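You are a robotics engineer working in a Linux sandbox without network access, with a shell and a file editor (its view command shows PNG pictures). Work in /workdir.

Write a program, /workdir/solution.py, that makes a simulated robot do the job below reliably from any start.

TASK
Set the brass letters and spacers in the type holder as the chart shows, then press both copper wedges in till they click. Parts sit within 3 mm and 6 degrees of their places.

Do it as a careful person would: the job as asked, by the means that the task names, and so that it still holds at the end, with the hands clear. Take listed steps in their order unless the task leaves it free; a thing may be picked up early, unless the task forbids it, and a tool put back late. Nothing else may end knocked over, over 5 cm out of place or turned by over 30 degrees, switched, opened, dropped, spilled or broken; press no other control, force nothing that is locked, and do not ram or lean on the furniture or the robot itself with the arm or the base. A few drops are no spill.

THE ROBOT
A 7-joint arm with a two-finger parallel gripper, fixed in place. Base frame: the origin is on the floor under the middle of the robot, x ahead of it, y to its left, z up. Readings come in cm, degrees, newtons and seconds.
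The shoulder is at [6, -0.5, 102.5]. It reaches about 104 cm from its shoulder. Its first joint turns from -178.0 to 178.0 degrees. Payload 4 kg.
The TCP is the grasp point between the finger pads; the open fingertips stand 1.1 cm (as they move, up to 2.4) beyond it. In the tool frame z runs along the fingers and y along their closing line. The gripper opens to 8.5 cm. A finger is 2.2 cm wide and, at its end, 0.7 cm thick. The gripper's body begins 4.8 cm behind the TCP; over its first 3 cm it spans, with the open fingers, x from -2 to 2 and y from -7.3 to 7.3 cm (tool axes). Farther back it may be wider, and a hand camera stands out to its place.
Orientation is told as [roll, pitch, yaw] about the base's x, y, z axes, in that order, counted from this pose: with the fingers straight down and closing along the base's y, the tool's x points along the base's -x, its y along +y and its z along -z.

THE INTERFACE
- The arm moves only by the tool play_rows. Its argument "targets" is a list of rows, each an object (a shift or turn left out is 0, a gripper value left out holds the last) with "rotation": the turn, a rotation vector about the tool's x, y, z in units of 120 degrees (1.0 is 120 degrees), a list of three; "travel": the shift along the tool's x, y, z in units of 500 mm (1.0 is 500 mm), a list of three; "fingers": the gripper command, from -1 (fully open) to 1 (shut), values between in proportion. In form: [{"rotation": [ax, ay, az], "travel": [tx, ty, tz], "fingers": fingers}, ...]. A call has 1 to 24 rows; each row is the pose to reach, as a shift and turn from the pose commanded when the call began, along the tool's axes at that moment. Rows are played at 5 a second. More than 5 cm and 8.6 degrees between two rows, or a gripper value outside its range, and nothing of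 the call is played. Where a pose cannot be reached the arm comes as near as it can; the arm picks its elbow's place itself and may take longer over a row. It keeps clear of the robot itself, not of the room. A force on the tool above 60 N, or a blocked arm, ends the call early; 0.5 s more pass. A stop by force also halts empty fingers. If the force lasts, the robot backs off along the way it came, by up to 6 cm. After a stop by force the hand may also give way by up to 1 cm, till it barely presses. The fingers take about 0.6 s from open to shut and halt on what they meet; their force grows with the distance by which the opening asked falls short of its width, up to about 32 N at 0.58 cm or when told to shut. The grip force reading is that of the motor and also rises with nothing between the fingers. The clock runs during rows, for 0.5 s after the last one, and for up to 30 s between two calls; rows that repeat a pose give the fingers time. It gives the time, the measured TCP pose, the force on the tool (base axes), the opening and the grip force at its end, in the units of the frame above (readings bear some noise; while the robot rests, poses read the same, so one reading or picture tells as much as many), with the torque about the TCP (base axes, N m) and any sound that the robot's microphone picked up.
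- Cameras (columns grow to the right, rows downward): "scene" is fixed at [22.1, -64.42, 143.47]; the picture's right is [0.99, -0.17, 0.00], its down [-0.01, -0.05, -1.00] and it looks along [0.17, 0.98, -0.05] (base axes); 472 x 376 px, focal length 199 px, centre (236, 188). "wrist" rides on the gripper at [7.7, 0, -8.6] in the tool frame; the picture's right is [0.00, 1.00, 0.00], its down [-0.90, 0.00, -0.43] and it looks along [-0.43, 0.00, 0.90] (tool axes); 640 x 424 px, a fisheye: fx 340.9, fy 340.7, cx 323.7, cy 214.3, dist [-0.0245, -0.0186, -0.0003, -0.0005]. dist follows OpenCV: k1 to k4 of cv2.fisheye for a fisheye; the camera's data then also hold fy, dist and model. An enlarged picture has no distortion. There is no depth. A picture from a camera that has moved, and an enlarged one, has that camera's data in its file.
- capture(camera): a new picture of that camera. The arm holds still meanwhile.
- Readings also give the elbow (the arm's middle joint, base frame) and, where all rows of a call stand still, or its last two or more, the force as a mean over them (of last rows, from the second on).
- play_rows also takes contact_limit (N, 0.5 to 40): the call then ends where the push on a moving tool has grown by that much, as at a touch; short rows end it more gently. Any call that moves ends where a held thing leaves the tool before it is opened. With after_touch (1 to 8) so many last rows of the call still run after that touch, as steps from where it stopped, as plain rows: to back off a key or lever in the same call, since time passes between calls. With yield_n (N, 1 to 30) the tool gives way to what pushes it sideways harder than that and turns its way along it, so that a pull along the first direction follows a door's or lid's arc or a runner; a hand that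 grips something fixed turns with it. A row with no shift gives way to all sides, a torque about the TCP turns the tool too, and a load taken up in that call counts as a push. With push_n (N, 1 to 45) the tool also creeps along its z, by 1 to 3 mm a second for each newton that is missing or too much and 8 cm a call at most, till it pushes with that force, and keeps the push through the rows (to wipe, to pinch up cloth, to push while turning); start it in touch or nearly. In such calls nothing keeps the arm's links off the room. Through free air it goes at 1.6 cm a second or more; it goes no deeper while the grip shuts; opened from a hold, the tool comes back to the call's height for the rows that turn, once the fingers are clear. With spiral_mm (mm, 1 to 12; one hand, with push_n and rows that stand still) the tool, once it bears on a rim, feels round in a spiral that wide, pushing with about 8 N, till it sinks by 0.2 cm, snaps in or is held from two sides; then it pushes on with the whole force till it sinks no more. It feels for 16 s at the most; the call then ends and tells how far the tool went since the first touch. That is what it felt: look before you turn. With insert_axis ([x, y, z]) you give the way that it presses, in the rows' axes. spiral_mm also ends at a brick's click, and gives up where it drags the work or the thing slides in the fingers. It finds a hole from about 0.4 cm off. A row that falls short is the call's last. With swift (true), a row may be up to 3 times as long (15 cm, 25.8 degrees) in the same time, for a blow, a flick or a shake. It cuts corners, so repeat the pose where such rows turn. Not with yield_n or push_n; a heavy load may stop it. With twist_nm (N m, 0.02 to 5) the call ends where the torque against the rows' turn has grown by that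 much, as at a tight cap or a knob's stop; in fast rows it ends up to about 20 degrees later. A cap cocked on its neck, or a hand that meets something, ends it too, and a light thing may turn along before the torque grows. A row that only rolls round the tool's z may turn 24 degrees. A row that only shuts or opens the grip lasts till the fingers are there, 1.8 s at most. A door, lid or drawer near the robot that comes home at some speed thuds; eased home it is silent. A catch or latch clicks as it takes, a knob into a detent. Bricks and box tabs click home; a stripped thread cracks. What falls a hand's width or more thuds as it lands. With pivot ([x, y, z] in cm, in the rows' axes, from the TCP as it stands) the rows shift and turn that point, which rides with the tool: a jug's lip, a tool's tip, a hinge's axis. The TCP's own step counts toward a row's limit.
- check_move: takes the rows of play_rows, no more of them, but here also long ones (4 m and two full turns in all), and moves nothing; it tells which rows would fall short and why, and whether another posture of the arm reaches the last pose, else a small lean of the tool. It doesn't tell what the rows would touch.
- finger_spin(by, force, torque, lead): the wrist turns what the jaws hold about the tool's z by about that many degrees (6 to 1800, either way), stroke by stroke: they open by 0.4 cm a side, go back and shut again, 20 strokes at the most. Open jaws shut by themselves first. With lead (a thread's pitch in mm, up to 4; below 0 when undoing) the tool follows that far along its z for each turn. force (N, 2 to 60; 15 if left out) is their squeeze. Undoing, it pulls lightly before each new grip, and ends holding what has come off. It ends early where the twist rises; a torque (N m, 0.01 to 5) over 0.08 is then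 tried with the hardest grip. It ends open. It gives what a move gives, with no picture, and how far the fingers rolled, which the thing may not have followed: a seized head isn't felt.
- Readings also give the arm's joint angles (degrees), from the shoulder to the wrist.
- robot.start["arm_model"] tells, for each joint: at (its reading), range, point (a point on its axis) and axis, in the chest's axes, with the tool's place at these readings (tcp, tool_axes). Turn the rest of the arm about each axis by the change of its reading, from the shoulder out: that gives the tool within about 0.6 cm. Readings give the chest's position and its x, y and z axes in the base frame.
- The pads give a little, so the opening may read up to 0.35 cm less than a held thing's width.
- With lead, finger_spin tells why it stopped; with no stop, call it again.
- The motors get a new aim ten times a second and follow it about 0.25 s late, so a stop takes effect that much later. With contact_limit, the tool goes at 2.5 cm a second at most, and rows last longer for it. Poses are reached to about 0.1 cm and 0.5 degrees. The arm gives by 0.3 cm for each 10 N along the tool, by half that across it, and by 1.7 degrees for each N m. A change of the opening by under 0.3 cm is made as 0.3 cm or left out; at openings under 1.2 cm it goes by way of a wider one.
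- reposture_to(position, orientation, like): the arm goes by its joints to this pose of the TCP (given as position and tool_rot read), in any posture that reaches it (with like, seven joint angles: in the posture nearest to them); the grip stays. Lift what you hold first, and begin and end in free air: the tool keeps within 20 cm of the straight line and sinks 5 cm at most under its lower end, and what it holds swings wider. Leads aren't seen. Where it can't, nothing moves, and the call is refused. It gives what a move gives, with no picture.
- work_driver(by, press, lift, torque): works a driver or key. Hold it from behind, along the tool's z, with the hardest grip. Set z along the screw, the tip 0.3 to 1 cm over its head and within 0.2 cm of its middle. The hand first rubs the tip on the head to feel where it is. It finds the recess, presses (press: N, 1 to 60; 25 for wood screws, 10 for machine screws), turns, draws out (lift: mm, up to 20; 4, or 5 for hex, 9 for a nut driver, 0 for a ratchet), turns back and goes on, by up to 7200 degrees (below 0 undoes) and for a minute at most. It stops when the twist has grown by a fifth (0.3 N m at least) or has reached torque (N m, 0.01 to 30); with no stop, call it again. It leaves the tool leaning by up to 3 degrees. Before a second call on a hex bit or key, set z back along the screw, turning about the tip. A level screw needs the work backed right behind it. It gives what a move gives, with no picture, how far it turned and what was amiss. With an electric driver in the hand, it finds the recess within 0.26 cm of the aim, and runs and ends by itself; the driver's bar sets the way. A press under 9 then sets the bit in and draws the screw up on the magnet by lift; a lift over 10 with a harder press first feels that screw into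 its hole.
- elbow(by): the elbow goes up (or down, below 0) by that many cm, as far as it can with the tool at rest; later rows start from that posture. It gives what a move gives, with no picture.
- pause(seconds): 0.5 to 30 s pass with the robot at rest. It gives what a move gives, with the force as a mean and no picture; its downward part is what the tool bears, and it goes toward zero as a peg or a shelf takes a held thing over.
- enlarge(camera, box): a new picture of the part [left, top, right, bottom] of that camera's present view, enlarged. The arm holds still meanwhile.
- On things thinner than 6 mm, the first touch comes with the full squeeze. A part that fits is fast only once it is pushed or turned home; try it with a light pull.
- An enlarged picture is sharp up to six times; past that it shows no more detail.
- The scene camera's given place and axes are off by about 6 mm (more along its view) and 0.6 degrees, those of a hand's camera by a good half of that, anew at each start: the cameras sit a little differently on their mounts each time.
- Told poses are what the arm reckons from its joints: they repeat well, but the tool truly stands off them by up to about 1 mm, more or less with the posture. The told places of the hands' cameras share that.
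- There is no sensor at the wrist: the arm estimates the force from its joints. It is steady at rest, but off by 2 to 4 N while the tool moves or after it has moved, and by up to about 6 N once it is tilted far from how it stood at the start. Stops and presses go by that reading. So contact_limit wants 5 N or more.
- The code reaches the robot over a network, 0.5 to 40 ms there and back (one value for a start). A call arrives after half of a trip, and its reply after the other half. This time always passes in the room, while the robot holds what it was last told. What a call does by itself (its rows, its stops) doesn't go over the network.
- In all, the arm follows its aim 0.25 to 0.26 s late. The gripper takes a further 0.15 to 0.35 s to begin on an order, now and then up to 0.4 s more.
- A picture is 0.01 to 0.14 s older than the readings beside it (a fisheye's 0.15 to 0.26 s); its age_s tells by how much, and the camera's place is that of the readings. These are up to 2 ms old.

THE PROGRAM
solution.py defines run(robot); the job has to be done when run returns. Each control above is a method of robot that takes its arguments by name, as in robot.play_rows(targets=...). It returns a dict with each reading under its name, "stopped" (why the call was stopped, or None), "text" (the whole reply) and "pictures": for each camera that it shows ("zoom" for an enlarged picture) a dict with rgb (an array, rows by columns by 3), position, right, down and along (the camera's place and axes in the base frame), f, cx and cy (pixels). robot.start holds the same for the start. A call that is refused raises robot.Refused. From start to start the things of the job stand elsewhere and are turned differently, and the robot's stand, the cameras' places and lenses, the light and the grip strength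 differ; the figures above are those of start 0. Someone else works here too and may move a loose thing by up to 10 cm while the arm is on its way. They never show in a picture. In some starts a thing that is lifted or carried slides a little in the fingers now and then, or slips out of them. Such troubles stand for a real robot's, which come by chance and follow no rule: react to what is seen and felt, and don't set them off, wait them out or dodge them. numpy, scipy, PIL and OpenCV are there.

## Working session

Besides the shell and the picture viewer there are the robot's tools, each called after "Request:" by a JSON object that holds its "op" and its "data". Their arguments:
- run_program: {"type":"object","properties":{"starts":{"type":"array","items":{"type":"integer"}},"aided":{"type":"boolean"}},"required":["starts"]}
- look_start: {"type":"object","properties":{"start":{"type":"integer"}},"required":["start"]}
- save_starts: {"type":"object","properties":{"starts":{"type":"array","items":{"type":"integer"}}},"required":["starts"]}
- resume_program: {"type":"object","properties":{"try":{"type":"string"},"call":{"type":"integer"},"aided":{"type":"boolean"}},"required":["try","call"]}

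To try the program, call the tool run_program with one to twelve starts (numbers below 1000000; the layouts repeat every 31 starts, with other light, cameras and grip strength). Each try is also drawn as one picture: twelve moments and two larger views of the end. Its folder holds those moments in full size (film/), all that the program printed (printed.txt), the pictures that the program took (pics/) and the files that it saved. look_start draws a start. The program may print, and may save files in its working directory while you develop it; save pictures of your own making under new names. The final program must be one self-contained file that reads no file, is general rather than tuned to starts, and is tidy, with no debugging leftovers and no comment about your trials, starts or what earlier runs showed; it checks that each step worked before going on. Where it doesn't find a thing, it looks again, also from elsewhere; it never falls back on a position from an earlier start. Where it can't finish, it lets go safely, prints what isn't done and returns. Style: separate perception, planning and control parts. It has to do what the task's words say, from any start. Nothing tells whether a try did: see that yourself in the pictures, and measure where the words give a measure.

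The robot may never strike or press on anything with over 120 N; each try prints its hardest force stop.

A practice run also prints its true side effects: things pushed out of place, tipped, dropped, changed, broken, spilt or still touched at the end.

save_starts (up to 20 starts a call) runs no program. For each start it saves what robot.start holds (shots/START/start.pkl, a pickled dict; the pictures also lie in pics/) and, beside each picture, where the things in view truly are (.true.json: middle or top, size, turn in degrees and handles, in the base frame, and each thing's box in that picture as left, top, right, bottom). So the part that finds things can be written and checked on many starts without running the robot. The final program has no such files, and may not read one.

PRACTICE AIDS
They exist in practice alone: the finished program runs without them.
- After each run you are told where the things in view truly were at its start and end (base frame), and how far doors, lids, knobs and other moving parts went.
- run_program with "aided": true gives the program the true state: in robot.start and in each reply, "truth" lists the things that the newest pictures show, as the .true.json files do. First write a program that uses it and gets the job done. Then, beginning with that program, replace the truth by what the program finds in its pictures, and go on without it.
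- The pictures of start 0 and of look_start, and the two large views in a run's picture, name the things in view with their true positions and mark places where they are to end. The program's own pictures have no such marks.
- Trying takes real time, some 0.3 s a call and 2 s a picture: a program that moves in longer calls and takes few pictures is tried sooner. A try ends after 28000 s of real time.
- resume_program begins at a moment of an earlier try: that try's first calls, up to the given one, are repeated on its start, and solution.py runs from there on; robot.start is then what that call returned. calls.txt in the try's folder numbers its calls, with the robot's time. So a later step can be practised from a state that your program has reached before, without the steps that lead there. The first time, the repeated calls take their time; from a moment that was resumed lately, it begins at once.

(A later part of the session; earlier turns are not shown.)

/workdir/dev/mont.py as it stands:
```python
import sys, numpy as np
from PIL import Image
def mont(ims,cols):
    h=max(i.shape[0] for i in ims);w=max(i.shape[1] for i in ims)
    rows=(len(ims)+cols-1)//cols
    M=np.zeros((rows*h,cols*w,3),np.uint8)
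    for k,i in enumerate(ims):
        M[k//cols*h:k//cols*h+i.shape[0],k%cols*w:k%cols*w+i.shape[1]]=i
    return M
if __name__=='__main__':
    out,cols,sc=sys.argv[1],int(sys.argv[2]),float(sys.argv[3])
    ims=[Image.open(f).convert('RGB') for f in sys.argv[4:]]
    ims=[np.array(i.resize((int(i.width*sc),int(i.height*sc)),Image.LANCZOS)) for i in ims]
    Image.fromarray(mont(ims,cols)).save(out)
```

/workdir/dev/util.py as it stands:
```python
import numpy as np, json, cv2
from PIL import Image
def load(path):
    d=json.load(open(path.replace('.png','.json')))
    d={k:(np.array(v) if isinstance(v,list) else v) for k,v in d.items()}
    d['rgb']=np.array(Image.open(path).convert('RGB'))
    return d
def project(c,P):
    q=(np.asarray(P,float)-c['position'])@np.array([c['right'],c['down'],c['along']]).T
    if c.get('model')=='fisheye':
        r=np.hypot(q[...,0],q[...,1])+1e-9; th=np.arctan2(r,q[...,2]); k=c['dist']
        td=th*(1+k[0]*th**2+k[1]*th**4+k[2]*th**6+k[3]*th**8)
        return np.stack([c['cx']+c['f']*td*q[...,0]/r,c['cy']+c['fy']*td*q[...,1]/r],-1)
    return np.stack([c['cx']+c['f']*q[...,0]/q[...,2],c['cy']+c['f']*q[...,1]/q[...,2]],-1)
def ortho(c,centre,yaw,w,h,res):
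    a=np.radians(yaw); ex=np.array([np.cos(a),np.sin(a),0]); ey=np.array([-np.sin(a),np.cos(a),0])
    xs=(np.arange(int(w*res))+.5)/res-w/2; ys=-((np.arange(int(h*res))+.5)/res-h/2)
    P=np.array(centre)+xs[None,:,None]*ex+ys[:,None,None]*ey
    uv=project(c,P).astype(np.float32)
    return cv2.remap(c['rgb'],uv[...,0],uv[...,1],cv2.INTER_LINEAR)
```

View /workdir/tmp/m.png

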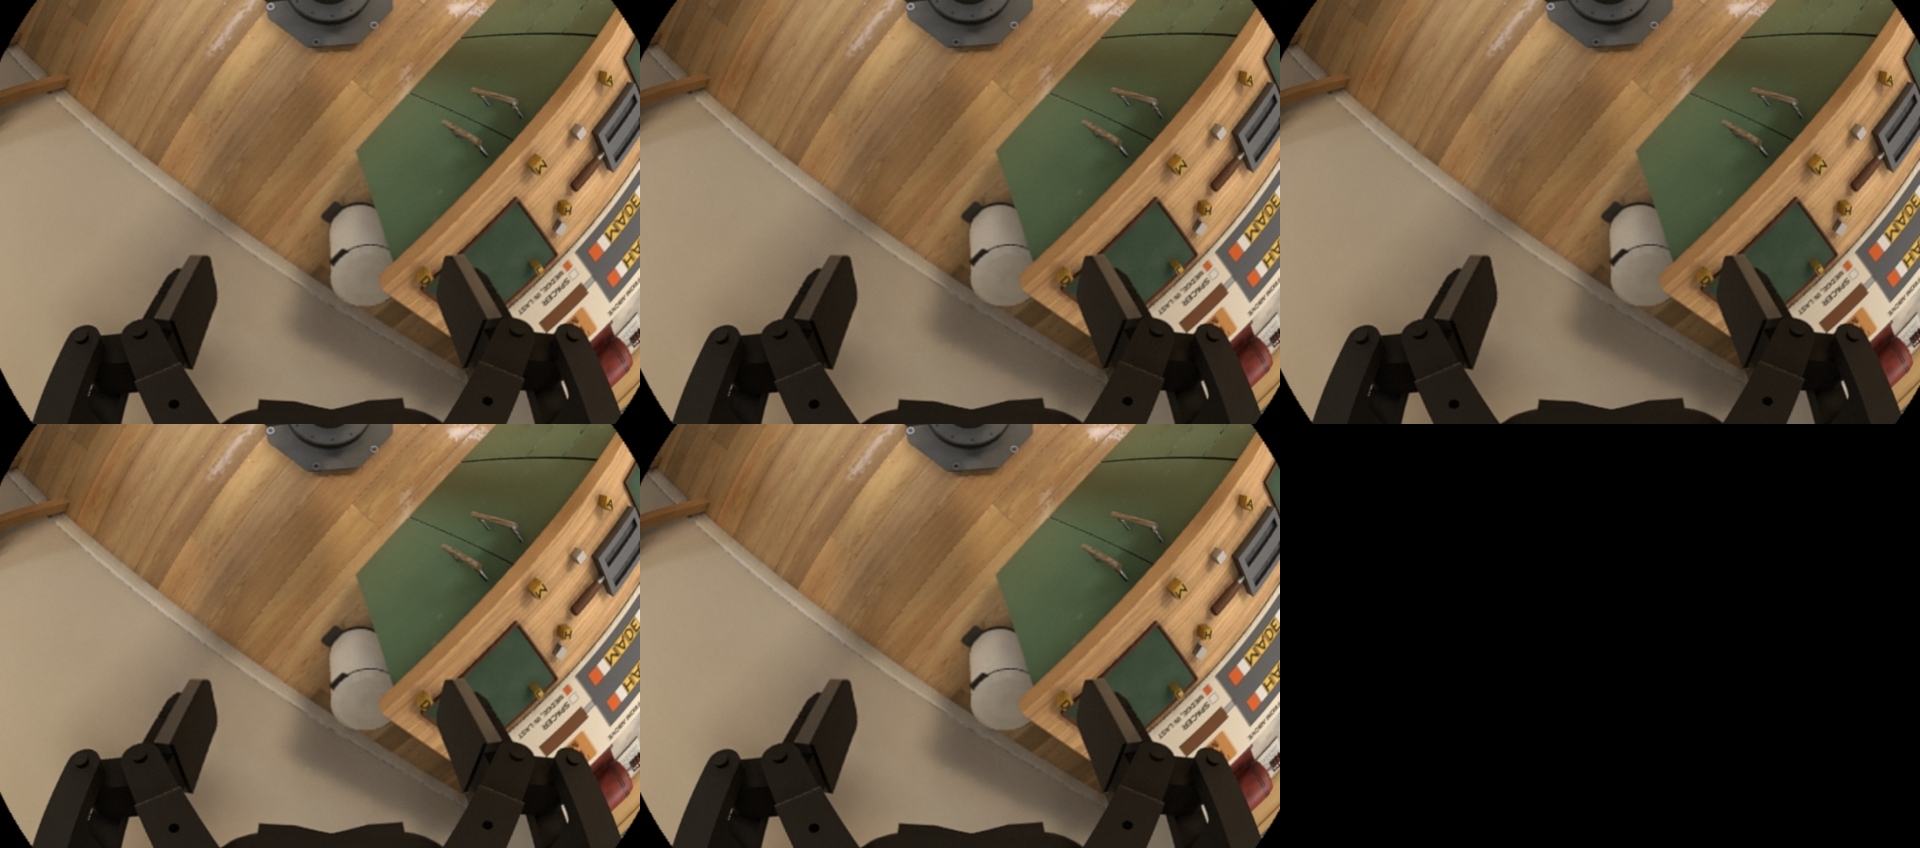

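View /workdir/tmp/m2.png

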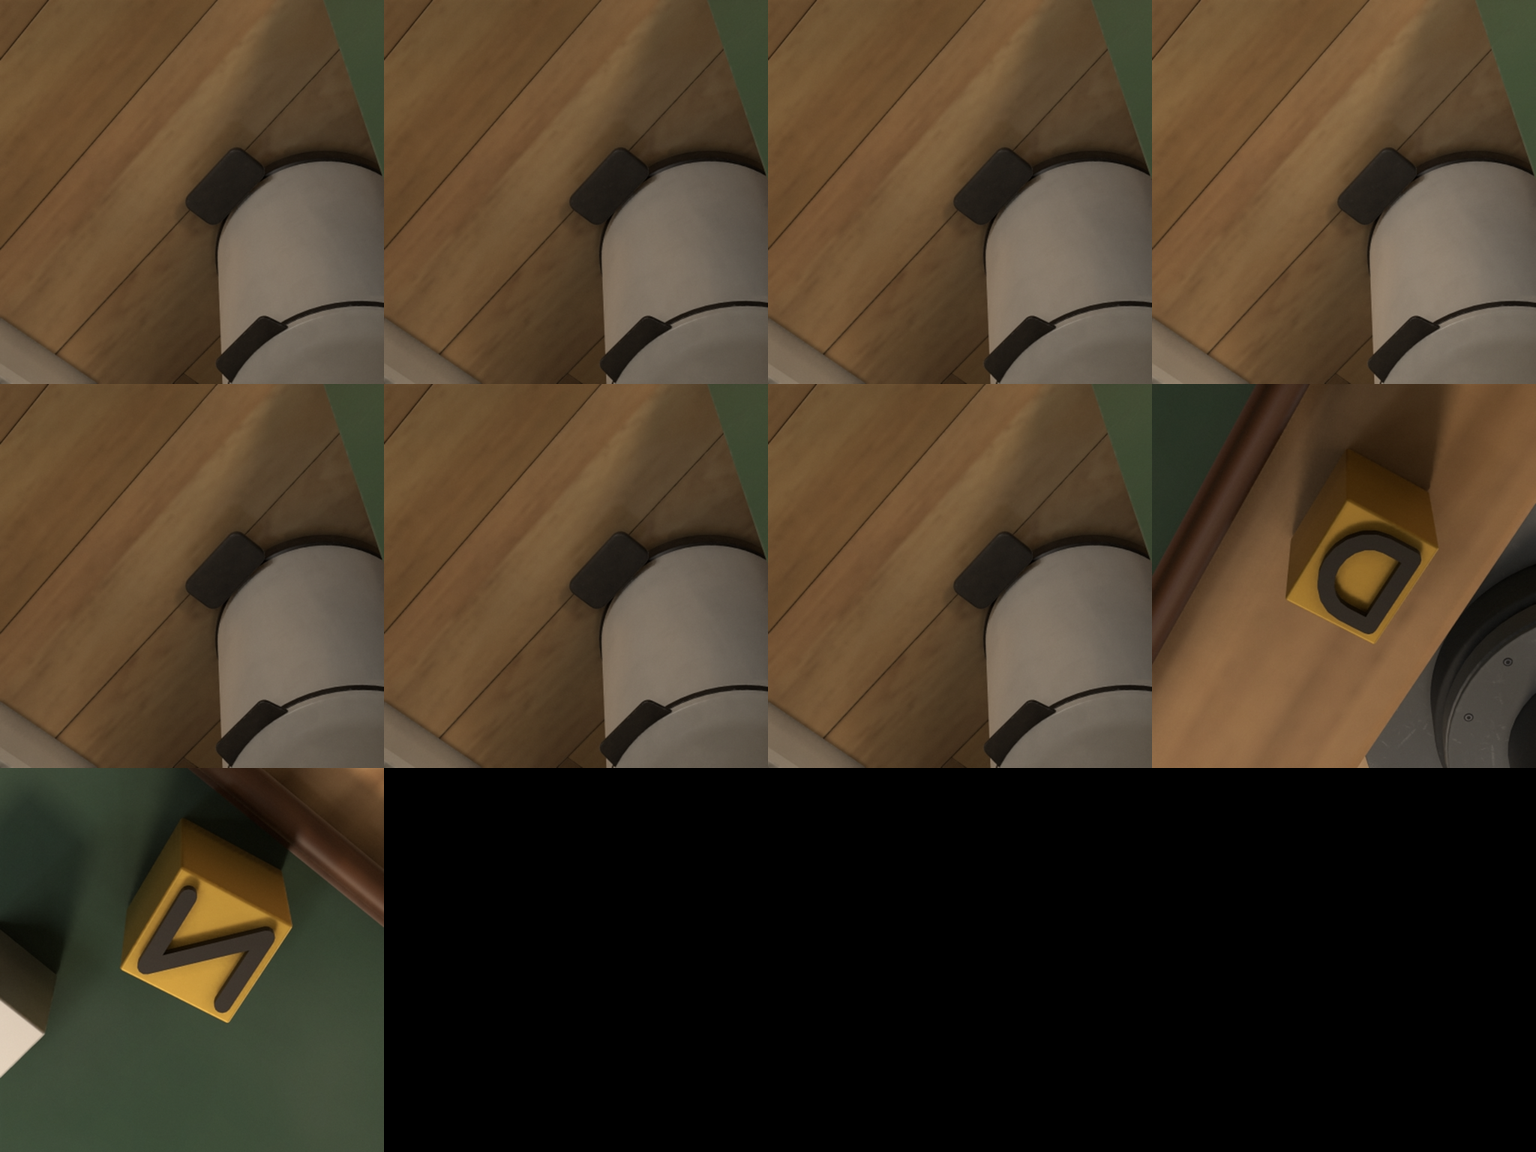

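```bash
cd /workdir; cat > dev/base1.py <<'EOF'
import numpy as np, pickle, json
from scipy.spatial.transform import Rotation as Rot
R0=np.diag([-1.,1,-1])
def rpy(r,p,y): return Rot.from_euler('xyz',[r,p,y],degrees=True).as_matrix()@R0
def ori(yaw,tilt=0.):
    return Rot.from_euler('z',yaw,degrees=True).as_matrix()@R0@Rot.from_euler('y',tilt,degrees=True).as_matrix()
def wrap(a): return (a+180)%360-180
SH=np.array([6,0,102.5])
def posture(p,R):
    z=R[:,2]; w=p-30.95*z-SH; d=np.linalg.norm(w); a,b=42.07,31.43
    e=w/d; up=np.array([0,0,1.])-e*e[2]; up/=np.linalg.norm(up)
    dd=min(d,a+b-1e-3); x=(a*a-b*b+dd*dd)/(2*dd); el=e*x+up*np.sqrt(max(a*a-x*x,0)); f=e*dd-el; f/=np.linalg.norm(f)
    return d,np.degrees(np.arccos(f@z)),np.degrees(np.arctan2(-f@R[:,1],f@R[:,0]))
class Arm:
    def __init__(s,robot):
        s.r=robot; s.last=robot.start; s.sync(); s.g=-1
    def sync(s):
        s.p=np.array(s.last['position'],float); s.R=rpy(*s.last['tool_rot'])
    def play(s,poses,**kw):
        rows=[]
        for p,R,g in poses:
            rows.append(dict(travel=(s.R.T@(p-s.p)/50).tolist(),rotation=(Rot.from_matrix(s.R.T@R).as_rotvec(degrees=True)/120).tolist(),fingers=float(g)))
        s.last=r=s.r.play_rows(targets=rows,**kw)
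        s.g=poses[-1][2]
        extra=[l for l in r['text'].split('\n') if l.split(':')[0] not in ('time','position','tool_rot','force','ft_torque','width','finger_force','joint angles','elbow','chest position','chest axes',"joints allow a turn about the tool's z of")]
        if extra: print('  !',[e[:150] for e in extra])
        if 'out of reach' in r['text']: r['stopped']='short'
        if r['stopped']: s.sync()
        else: s.p,s.R=poses[-1][0].copy(),poses[-1][1].copy()
        return s.last
    def run(s,ps,**kw):
        for i in range(0,len(ps),24):
            r=s.play(ps[i:i+24],**kw)
            if r['stopped']: break
        return r
    def move(s,p=None,R=None,g=None,step=3.,astep=8.,hold=0,**kw):
        p=s.p.copy() if p is None else np.array(p,float); R=s.R if R is None else R; g=s.g if g is None else g
        rv=Rot.from_matrix(s.R.T@R).as_rotvec()
        n=int(max(1,np.ceil(np.linalg.norm(p-s.p)/step),np.ceil(np.degrees(np.linalg.norm(rv))/astep)))
        ps=[(s.p+(p-s.p)*k/n,s.R@Rot.from_rotvec(rv*k/n).as_matrix(),g) for k in range(1,n+1)]
        return s.run(ps+[ps[-1]]*hold,**kw)
    def go(s,p,R,g=None):
        p=np.array(p,float); g=s.g if g is None else g
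        swing=Rot.align_vectors([R[:,2]],[s.R[:,2]])[0]
        T=(swing.as_matrix()@s.R).T@R; tw=np.degrees(np.arctan2(T[1,0],T[0,0]))
        q=s.last['joint angles'][6]; q0=q+wrap(posture(s.p,s.R)[2]-q); want=q0-posture(p,R)[2]
        tw=want+wrap(tw-want); rv=swing.as_rotvec()
        n=int(max(1,np.ceil(np.linalg.norm(p-s.p)/3.5),np.ceil(np.hypot(np.degrees(np.linalg.norm(rv)),tw)/8.2)))
        return s.run([(s.p+(p-s.p)*k/n,Rot.from_rotvec(rv*k/n).as_matrix()@s.R@Rot.from_euler('z',tw*k/n,degrees=True).as_matrix(),g) for k in range(1,n+1)])
    def grip(s,w,hold=3): return s.move(g=1-w/8.5*2,hold=hold)
    def show(s,tag=''):
        r=s.last; print(tag,'t',r['time'],'pos',r['position'],'err',(np.array(r['position'])-s.p).round(2),'F',r['force'],'w',r['width'],r['finger_force'],'q467',[r['joint angles'][i] for i in (3,5,6)],np.round(posture(s.p,s.R)))
def uv(u,v,z): return np.array([(u+v)/2**.5,(v-u)/2**.5,z])
CAM=np.array([7.7,0,-8.6]); AL=np.array([-0.4322,0,0.9018])
def look(a,target,dist,R):
    a.go(np.array(target)-R@AL*dist-R@CAM,R)
EOF
cat dev/base1.py > solution.py; cat >> solution.py <<'EOF'
def run(robot):
    a=Arm(robot)
    a.go([35,20,115],ori(-130)); a.show()
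    T={}
    def note(r):
        for t in r['truth']: T[(t['name'],tuple(t['centre']))]=t
    for u,v in [(32,54),(12,54),(-8,54),(-28,54),(-44,52)]:
        a.go(uv(u,v,112),ori(-135,25)); a.show('survey')
        note(robot.capture(camera='wrist'))
    json.dump(list(T.values()),open('things.json','w'))
    things=sorted([t for t in T.values() if t['size'][0]<3 and ('block' in t['name'] or 'spacer' in t['name'] or 'wedge' in t['name'])],key=lambda t:t['centre'][0]-t['centre'][1])
    a.go([25,45,104],ori(-130))
    for t in things:
        c=np.array(t['centre']); d=c[:2]-[6,0]
        az=np.degrees(np.arctan2(d[1],d[0]))
        y=az-180+((t['yaw']+30-(az-180))+45)%90-45
        a.move(a.p+[0,0,4])
        look(a,c,19,ori(y,0 if np.linalg.norm(d)<62 else 35)); print(t['name'],c,t['yaw'],y)
        robot.enlarge(camera='wrist',box=[270,161,376,267])
    a.move(a.p+[0,0,4])
EOF
```

```text
(no output)
```

Request:
{"op": "run_program", "data": {"starts": [0], "aided": true}}

```text
start 0: the program crashed; ended at 18 s after 12 calls; force stops 0; side effects: none; picture: runs/006_start0/film.png
truly, at the start (base frame, cm): type holder middle [38.4, 40.5, 89.5], turned -47.0 degrees; spacer middle [19.4, 56.6, 90.0], turned -5.0 degrees; letter n block middle [67.5, 16.6, 90.2], turned -125.0 degrees; letter a block middle [15.4, 49.9, 89.7], turned -113.0 degrees; letter h block middle [49.1, 30.9, 89.7], turned -87.0 degrees; spacer middle [52.8, 31.2, 89.2], turned 149.0 degrees; spacer middle [37.1, 31.6, 89.5], turned 46.0 degrees; letter d block middle [58.1, 7.6, 89.7], turned -136.0 degrees; letter a block middle [28.3, 37.9, 89.7], turned 74.0 degrees; letter m block middle [42.0, 23.9, 89.7], turned -44.0 degrees
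truly, at the end (base frame, cm): type holder middle [38.4, 40.5, 89.5], turned -47.0 degrees; spacer middle [19.4, 56.6, 90.0], turned -5.0 degrees; letter d block middle [15.6, 69.1, 89.7], turned 50.0 degrees; letter n block middle [67.5, 16.6, 90.2], turned -125.0 degrees; letter a block middle [15.4, 49.9, 89.7], turned -113.0 degrees; letter h block middle [49.1, 30.9, 89.7], turned -87.0 degrees; spacer middle [52.8, 31.2, 89.2], turned 149.0 degrees; spacer middle [37.1, 31.6, 89.5], turned 46.0 degrees; letter e block middle [15.2, 74.4, 89.7], turned 70.0 degrees; letter d block middle [58.1, 7.6, 89.7], turned -136.0 degrees; letter a block middle [28.3, 37.9, 89.7], turned 74.0 degrees; letter m block middle [42.0, 23.9, 89.7], turned -44.0 degrees; copper wedge middle [28.0, 71.5, 89.3], turned 5.0 degrees; type tray middle [22.4, 57.1, 88.9], turned -45.0 degrees; letter o block middle [26.5, 53.3, 90.2], turned 133.0 degrees; gauge lift key middle [38.3, 81.5, 100.3], slid to -0.0 (shut 0.0, open 1.6)
truly, parts that move: gauge lift key slides from 0 (shut) to 16 (open) mm: -0 at the start, -0 to -0 on the way, -0 at the end
 t 6.9 pos [35.0, 19.99, 115.0] err [ 0.   -0.01  0.  ] F [0.6, -0.1, -0.2] w 8.52 0.1 q467 [81.6, 92.9, 14.4] [ 56.  93. -15.]
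survey t 9.8 pos [60.72, 15.62, 112.0] err [-0.09  0.06  0.  ] F [0.0, 1.0, 0.0] w 8.52 0.0 q467 [72.8, 67.4, 40.6] [ 59.  67. -41.]
survey t 11.5 pos [46.59, 29.77, 112.07] err [-0.08  0.07  0.07] F [1.0, 0.3, -0.7] w 8.52 0.1 q467 [88.4, 58.4, 12.6] [ 53.  58. -14.]
survey t 14.1 pos [32.6, 43.78, 112.05] err [ 0.07 -0.06  0.05] F [0.6, 0.3, 0.8] w 8.52 0.1 q467 [86.1, 60.2, -24.3] [54. 59. 21.]
survey t 15.8 pos [18.45, 57.98, 112.0] err [ 0.07 -0.    0.  ] F [0.2, 0.4, 0.9] w 8.52 0.0 q467 [66.1, 72.6, -50.0] [62. 70. 45.]
survey t 18.2 pos [5.75, 67.88, 112.05] err [ 0.09 -0.    0.05] F [0.2, 0.7, -1.1] w 8.52 0.0 q467 [33.9, 89.3, -55.8] [70. 87. 53.]
Traceback (most recent call last):
  File "solution.py", line 67, in run
    things=sorted([t for t in T.values() if t['size'][0]<3 and ('block' in t['name'] or 'spacer' in t['name'] or 'wedge' in t['name'])],key=lambda t:t['centre'][0]-t['centre'][1])
                                            ~^^^^^^^^
KeyError: 'size'
```

```bash
cd /workdir; sed -i 's/np.arctan2(-f@R\[:,1\],f@R\[:,0\])/np.arctan2(f@R[:,1],f@R[:,0])/' dev/base1.py solution.py; sed -i "s/if t\['size'\]\[0\]<3 and (/if (/; s/a.show('survey')/pass/" solution.py; python3 dev/mont.py tmp/m.png 2 1 $(ls runs/006_start0/pics/*wrist.png | tail -5 | sed -n '1p;2p;3p;5p')
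```

```text
(no output)
```

Request:
{"op": "run_program", "data": {"starts": [0], "aided": true}}

```text
start 0: the program ran to its end; ended at 69 s after 62 calls; force stops 0; side effects: none; picture: runs/007_start0/film.png
truly, at the start (base frame, cm): type holder middle [38.4, 40.5, 89.5], turned -47.0 degrees; spacer middle [19.4, 56.6, 90.0], turned -5.0 degrees; letter n block middle [67.5, 16.6, 90.2], turned -125.0 degrees; letter a block middle [15.4, 49.9, 89.7], turned -113.0 degrees; letter h block middle [49.1, 30.9, 89.7], turned -87.0 degrees; spacer middle [52.8, 31.2, 89.2], turned 149.0 degrees; spacer middle [37.1, 31.6, 89.5], turned 46.0 degrees; letter d block middle [58.1, 7.6, 89.7], turned -136.0 degrees; letter a block middle [28.3, 37.9, 89.7], turned 74.0 degrees; letter m block middle [42.0, 23.9, 89.7], turned -44.0 degrees
truly, at the end (base frame, cm): type holder middle [38.4, 40.5, 89.5], turned -47.0 degrees; letter n block middle [67.5, 16.6, 90.2], turned -125.0 degrees; letter d block middle [58.1, 7.6, 89.7], turned -136.0 degrees; letter m block middle [42.0, 23.9, 89.7], turned -44.0 degrees; spacer middle [66.2, 20.2, 90.0], turned -138.0 degrees; copper wedge middle [73.8, 20.2, 89.3], turned -44.0 degrees; type tray middle [59.5, 20.0, 88.9], turned -45.0 degrees; belt end blank middle [78.3, 40.2, 88.7], turned -42.0 degrees; setting chart middle [59.7, 42.7, 94.1], turned -45.0 degrees; burnisher switch middle [85.0, 46.1, 95.6], turned to -0.0 degrees (shut 0.0, open 50.0)
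truly, parts that move: gauge lift key slides from 0 (shut) to 16 (open) mm: -0 at the start, -0 to -0 on the way, -0 at the end; top drawer slides from 0 (shut) to 475 (open) mm: 0 at the start, 0 to 0 on the way, 0 at the end; gauge foot slides from 0 (shut) to 16 (open) mm: -0 at the start, -0 to -0 on the way, -0 at the end; burnisher switch turns from 0 (shut) to 50 (open) degrees: -0 at the start, -0 to -0 on the way, -0 at the end
 t 6.9 pos [34.98, 20.0, 115.06] err [-0.02  0.    0.06] F [0.9, 0.3, 0.0] w 8.52 0.1 q467 [81.5, 93.1, 14.6] [56. 93. 15.]
letter e block [15.2 74.4 89.7] 70.0 -80.0
letter d block [15.6 69.1 89.7] 50.0 -100.0
copper wedge [28.  71.5 89.3] 5.0 -145.0
spacer [19.4 56.6 90. ] -5.0 -65.0
letter a block [15.4 49.9 89.7] -113.0 -83.0
letter o block [26.5 53.3 90.2] 133.0 -107.00000000000001
letter a block [28.3 37.9 89.7] 74.0 -76.0
spacer [37.1 31.6 89.5] 46.0 -104.0
letter m block [42.  23.9 89.7] -44.0 -104.0
letter h block [49.1 30.9 89.7] -87.0 -147.0
spacer [52.8 31.2 89.2] 149.0 -180.99999999999997
letter l block [58.9 27.2 90.2] -49.0 -109.0
spacer [66.2 20.2 90. ] -138.0 -198.0
letter d block [58.1  7.6 89.7] -136.0 -196.0
letter n block [67.5 16.6 90.2] -125.0 -185.0
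copper wedge [73.8 20.2 89.3] -44.0 -194.0
```

View /workdir/tmp/m.png

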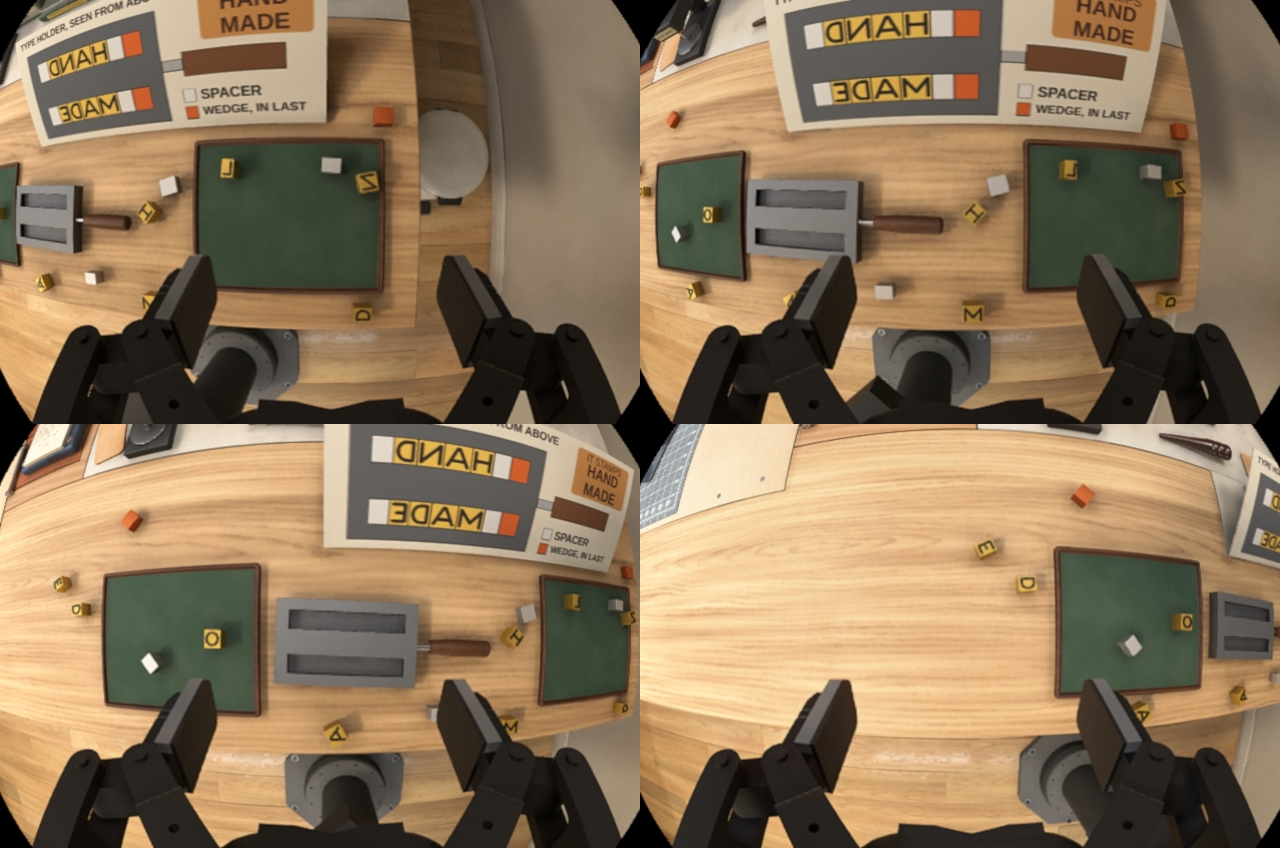

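```bash
cd /workdir; python3 -c "
import sys,glob; sys.path.insert(0,'dev')
from util import *; from mont import mont
fs=sorted(glob.glob('runs/007_start0/pics/*zoom.png'))
ims=[load(f)['rgb'][110:490,130:510] for f in fs]
Image.fromarray(mont(ims,4)).save('tmp/m.png')
"
```

```text
(no output)
```

View /workdir/tmp/m.png

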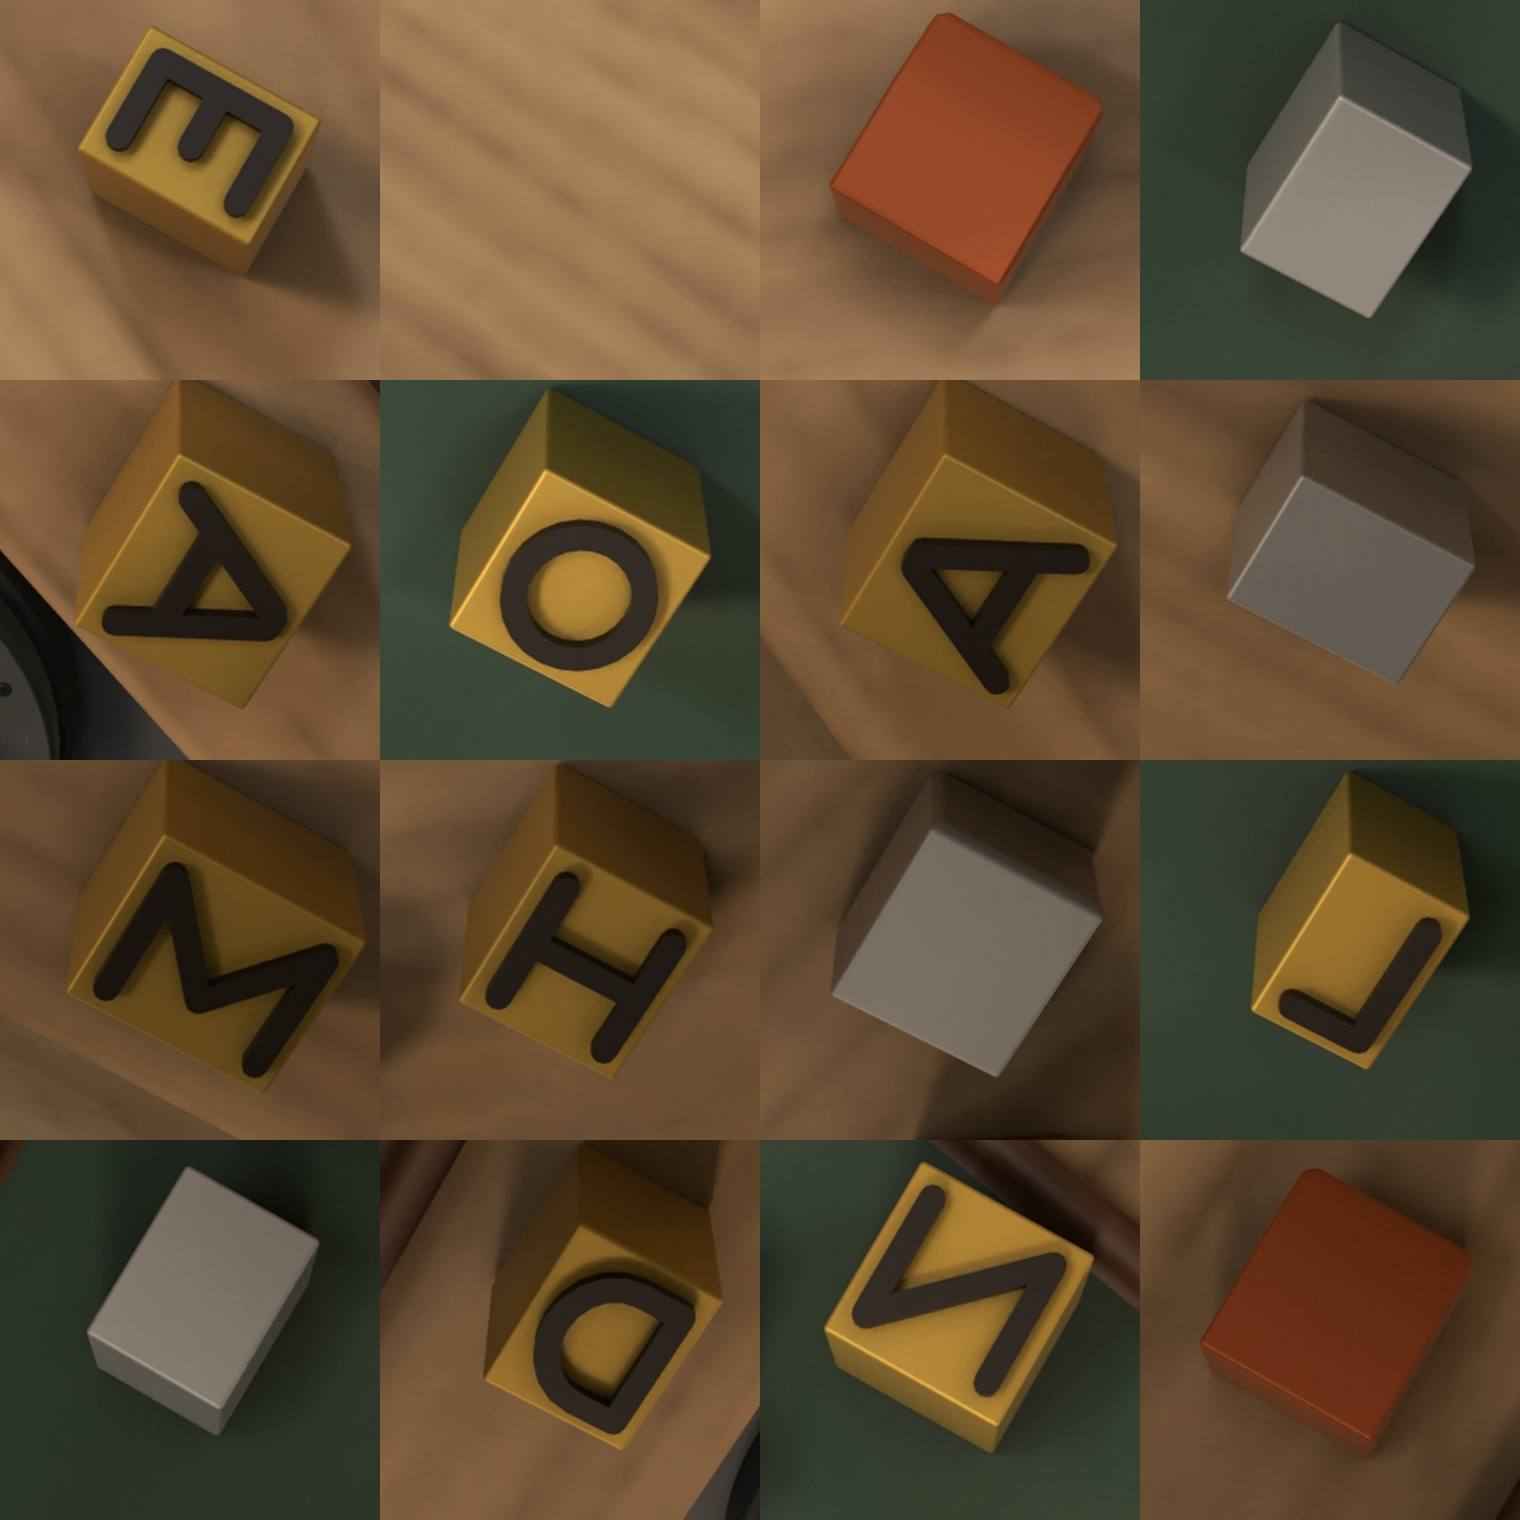

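```bash
cd /workdir; cat dev/base1.py > solution.py; cat >> solution.py <<'EOF'
def run(robot):
    a=Arm(robot)
    a.go([35,35,110],ori(-45),g=0.3)
    robot.enlarge(camera='scene',box=[170,100,290,220])
    a.go([35,35,110],ori(-90),g=0.5)
    robot.enlarge(camera='scene',box=[170,100,290,220])
    c=np.array([32.7,45.5,90.5])+4.25*np.array([-.743,.669,0])
    a.grip(8.5)
    for yaw,tilt,d in [(-42,0,20),(-132,0,22),(-222,0,20),(-132,30,24),(-42,-15,18),(-222,20,22)]:
        a.move(a.p+[0,0,3])
        look(a,c,d,ori(yaw,tilt))
        robot.enlarge(camera='wrist',box=[174,65,474,365])
    def views(c,y0):
        for dy,tilt in [(0,25),(90,-25),(180,-25)]:
            a.move(a.p+[0,0,4])
            look(a,c,17,ori(y0+dy,tilt)); r=robot.enlarge(camera='wrist',box=[270,161,376,267])
        print([ (t['name'],t['centre'],t['yaw'],t['tilt']) for t in r['truth'] if np.linalg.norm(np.array(t['centre'])-c)<3])
        a.move(a.p+[0,0,5])
    def pick(tip,R,w):
        p=np.array(tip)-R[:,2]*2.38
        a.move(a.p+[0,0,4]); a.go(p-R[:,2]*6,R,g=1-(w+1)/8.5*2)
        robot.enlarge(camera='wrist',box=[244,145,404,305])
        a.move(p,step=1.5); a.grip(0,2); a.show('gripped')
        a.move(p+[0,0,4],step=1.5); a.show('lifted')
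        robot.enlarge(camera='wrist',box=[244,165,404,325])
    def put(tip,R,w):
        p=np.array(tip)-R[:,2]*2.38
        a.go(p+[0,0,4],R); a.move(p+[0,0,0.5],step=1.5); a.move(p-[0,0,0.4],step=0.1,contact_limit=6); a.show('put')
        robot.enlarge(camera='scene',box=[170,130,290,250])
        a.grip(w+1,2); a.move(a.p-R[:,2]*4,step=1.5)
    def ex(y): return np.array([np.cos(np.radians(y)),np.sin(np.radians(y)),0])
    Z=np.array([0,0,1.])
    # wedge: foot points along yaw -148
    pick([31.7,34.9,89.3],ori(-148),1.8)
    S=np.array([47.,26.,89.])
    put(S+Z*0.8,ori(-45),1.8)
    # foot points along -45: lean so that the fingers point that way, camera up
    pick(S+Z*1.15+ex(-45)*0.12,ori(-225,57),1.8)
    S2=np.array([31.7,34.9,88.5])
    put(S2+Z*0.88+ex(-225)*-0.35,ori(-225,-33),1.8)
    views(S2+Z,-225)
    # letter H laid down, spacer laid down
    pick([36.6,30.8,89.9],ori(-169),1.8)
    put(S+Z*1.4,ori(-225),1.8)
    pick(S+Z*1.2+ex(-225)*0.1,ori(-225,57),1.8)
    S3=np.array([37.5,29.5,88.5])
    put(S3+Z*0.9,ori(-225,-33),1.8)
    views(S3+Z,-225)
    pick([53.7,27.3,90.2],ori(-204),1.8)
    put(S+Z*1.2,ori(-225),1.8)
    pick(S+Z*1.2+ex(-225)*0.2,ori(-225,57),1.8)
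    put(S+Z*0.9,ori(-225,-33),1.8)
    views(S+Z*.7,-225)
    a.move(a.p+[0,0,4])
EOF
```

```text
(no output)
```

Request:
{"op": "run_program", "data": {"starts": [1], "aided": true}}

```text
start 1: the program ran to its end; ended at 169 s after 132 calls; force stops 0; side effects: none; picture: runs/008_start1/film.png
truly, at the start (base frame, cm): type holder middle [32.7, 45.5, 89.5], turned -42.0 degrees; spacer middle [12.1, 59.6, 90.0], turned -128.0 degrees; letter d block middle [27.2, 72.8, 89.7], turned 70.0 degrees; letter n block middle [40.6, 24.3, 89.7], turned 71.0 degrees; letter a block middle [5.8, 76.7, 89.7], turned -168.0 degrees; letter h block middle [36.6, 30.8, 89.7], turned -169.0 degrees; spacer middle [67.1, 30.3, 89.5], turned 23.0 degrees; spacer middle [53.7, 27.3, 90.0], turned 156.0 degrees; letter e block middle [5.8, 58.0, 89.7], turned -178.0 degrees; letter d block middle [60.3, 27.2, 90.2], turned -69.0 degrees; letter a block middle [27.2, 38.1, 89.7], turned -71.0 degrees; letter m block middle [18.1, 47.3, 89.7], turned -46.0 degrees; spacer middle [44.9, 44.2, 89.5], turned -21.0 degrees; copper wedge middle [-0.4, 69.4, 89.3], turned 38.0 degrees; copper wedge middle [31.7, 34.9, 89.3], turned -148.0 degrees; type tray middle [52.5, 27.0, 88.9], turned -45.0 degrees
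truly, at the end (base frame, cm): type holder middle [32.7, 45.5, 89.5], turned -42.0 degrees; spacer middle [12.1, 59.6, 90.0], turned -128.0 degrees; letter d block middle [27.2, 72.8, 89.7], turned 70.0 degrees; letter n block middle [40.6, 24.3, 89.7], turned 71.0 degrees; letter a block middle [5.8, 76.7, 89.7], turned -168.0 degrees; letter h block middle [37.5, 29.6, 89.3], turned -45.0 degrees; spacer middle [67.1, 30.3, 89.5], turned 23.0 degrees; spacer middle [46.8, 26.1, 89.7], turned 46.0 degrees; letter e block middle [5.8, 58.0, 89.7], turned -178.0 degrees; letter d block middle [60.3, 27.3, 90.2], turned -69.0 degrees; letter a block middle [27.2, 38.1, 89.7], turned -71.0 degrees; letter m block middle [18.1, 47.3, 89.7], turned -46.0 degrees; spacer middle [44.9, 44.2, 89.5], turned -21.0 degrees; copper wedge middle [-0.4, 69.4, 89.3], turned 38.0 degrees; copper wedge middle [31.7, 34.8, 89.5], turned -44.0 degrees; letter l block middle [51.8, 34.3, 90.2], turned -49.0 degrees
0.2] [ 48.  56. -34.]
lifted t 84.7 pos [36.55, 30.8, 96.32] err [-0.05  0.    0.04] F [1.0, 0.7, -0.8] w 1.8 37.9 q467 [95.8, 63.1, -31.1] [ 50.  63. -34.]
  ! ["stopped in row 10: the force on the tool changed by as much as was asked; the commanded pose now lies on the row's line, as far along as the tool got"]
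put t 90.2 pos [46.94, 26.03, 92.76] err [0. 0. 0.] F [1.6, 1.7, 3.1] w 1.8 38.0 q467 [89.7, 62.0, -66.0] [ 53.  61. -77.]
  ! ['mean force: [1.83, 1.82, 2.73]']
  ! ['mean force: [-0.64, 1.51, -0.61]']
gripped t 98.6 pos [45.58, 27.44, 91.5] err [ 0.06 -0.04  0.  ] F [-0.7, 1.4, -0.7] w 1.8 37.8 q467 [94.5, 61.2, -121.7] [  51.   77. -141.]
lifted t 99.7 pos [45.48, 27.52, 95.48] err [-0.04  0.04 -0.02] F [1.6, 1.3, -2.4] w 1.8 37.9 q467 [93.1, 65.2, -118.6] [  51.   80. -137.]
  ! ["stopped in row 9: the force on the tool changed by as much as was asked; the commanded pose now lies on the row's line, as far along as the tool got"]
put t 107.5 pos [38.44, 28.61, 91.31] err [0. 0. 0.] F [-0.6, 1.1, 1.9] w 1.8 38.0 q467 [96.7, 71.3, -44.2] [ 50.  68. -49.]
  ! ['mean force: [-0.58, 1.3, 1.64]']
[('letter h block', [37.5, 29.6, 89.3], -45.0, 90)]
  ! ['mean force: [-0.73, 0.45, 0.36]']
gripped t 130.1 pos [53.69, 27.27, 92.65] err [-0.01 -0.03  0.07] F [-0.7, 0.4, 0.2] w 1.8 37.4 q467 [74.8, 67.6, -50.5] [ 59.  67. -54.]
lifted t 131.2 pos [53.67, 27.33, 96.71] err [-0.03  0.03  0.13] F [0.0, 0.1, -0.2] w 1.8 38.5 q467 [70.5, 73.7, -50.8] [ 60.  73. -54.]
  ! ["stopped in row 10: the force on the tool changed by as much as was asked; the commanded pose now lies on the row's line, as far along as the tool got"]
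put t 136.2 pos [46.98, 26.02, 92.69] err [0. 0. 0.] F [-0.3, 0.9, 1.5] w 1.8 37.9 q467 [89.5, 61.0, -71.5] [ 53.  61. -77.]
  ! ['mean force: [-0.09, 0.89, 1.07]']
  ! ['mean force: [-0.46, 2.94, -0.38]']
gripped t 144.8 pos [45.45, 27.54, 91.45] err [ 0.   -0.01 -0.05] F [-0.4, 3.1, -0.5] w 1.8 37.5 q467 [94.3, 65.6, -128.9] [  51.   77. -141.]
lifted t 145.9 pos [45.43, 27.52, 95.44] err [-0.02 -0.03 -0.06] F [0.1, 2.2, -1.9] w 1.8 37.4 q467 [93.0, 69.3, -125.3] [  51.   80. -137.]
  ! ["stopped in row 8: the force on the tool changed by as much as was asked; the commanded pose now lies on the row's line, as far along as the tool got"]
put t 152.6 pos [47.89, 25.08, 91.91] err [0. 0. 0.] F [-0.3, 0.3, 3.5] w 1.8 38.1 q467 [78.3, 79.5, -48.7] [ 57.  79. -49.]
  ! ['mean force: [-0.39, 0.39, 2.79]']
[('spacer', [46.8, 26.1, 89.7], 46.0, 90)]
```

```bash
cd /workdir; grep -v '^  !' runs/008_start1/printed.txt | head -7 | cut -c1-170; python3 -c "
import sys,glob; sys.path.insert(0,'dev')
from util import *; from mont import mont
fs=sorted(glob.glob('runs/008_start1/pics/*zoom.png'))
print([(i,f[-12:-9],int(load(f)['f'])) for i,f in enumerate(fs)])
def g(i,crop=0):
    im=load(fs[i])['rgb']
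    if crop: im=im[crop:-crop,crop:-crop]
    return cv2.resize(im,(380,380),interpolation=cv2.INTER_AREA)
Image.fromarray(mont([g(0),g(1),g(13),g(8),g(9),g(12),g(15,110),g(16,110),g(18),g(21),g(23,110),g(24,110),g(27),g(32,110),g(33,110),g(34,110)],4)).save('tmp/m.png')
"
```

```text
gripped t 34.5 pos [31.69, 34.82, 91.7] err [-0.01 -0.08  0.02] F [-1.0, 0.2, 1.6] w 1.8 38.0 q467 [100.6, 55.3, -15.9] [ 48.  55. -22.]
lifted t 35.7 pos [31.66, 34.84, 95.78] err [-0.04 -0.06  0.1 ] F [-0.8, 0.8, -1.6] w 1.8 37.9 q467 [96.7, 62.2, -16.9] [ 50.  62. -22.]
put t 42.5 pos [46.93, 25.95, 92.2] err [0. 0. 0.] F [-0.7, 0.3, 2.3] w 1.8 38.1 q467 [89.5, 60.2, 99.2] [ 53.  60. 102.]
gripped t 54.3 pos [45.71, 27.35, 91.45] err [0.04 0.02 0.  ] F [-0.7, 2.4, 1.1] w 1.8 37.7 q467 [95.2, 57.0, -112.4] [  51.   77. -141.]
lifted t 55.4 pos [45.66, 27.4, 95.48] err [-0.01  0.07  0.03] F [-0.5, 2.2, -3.9] w 1.8 38.4 q467 [93.8, 60.7, -109.6] [  51.   80. -137.]
put t 61.5 pos [32.89, 33.68, 91.44] err [0. 0. 0.] F [-1.2, 1.4, 3.0] w 1.8 37.5 q467 [102.5, 69.0, -44.8] [ 47.  63. -53.]
[('copper wedge', [31.7, 34.8, 89.5], -44.0, 0)]
[(0, '002', 571), (1, '004', 571), (2, '009', 619), (3, '013', 619), (4, '016', 619), (5, '020', 619), (6, '023', 619), (7, '027', 619), (8, '030', 1301), (9, '035', 1283), (10, '040', 571), (11, '047', 1301), (12, '051', 1283), (13, '056', 571), (14, '062', 2023), (15, '066', 2023), (16, '069', 2023), (17, '074', 1301), (18, '079', 1283), (19, '084', 571), (20, '090', 1301), (21, '095', 1283), (22, '100', 571), (23, '106', 2023), (24, '110', 2023), (25, '113', 2023), (26, '118', 1301), (27, '122', 1283), (28, '127', 571), (29, '132', 1301), (30, '137', 1283), (31, '142', 571), (32, '147', 2023), (33, '151', 2023), (34, '154', 2023)]
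```

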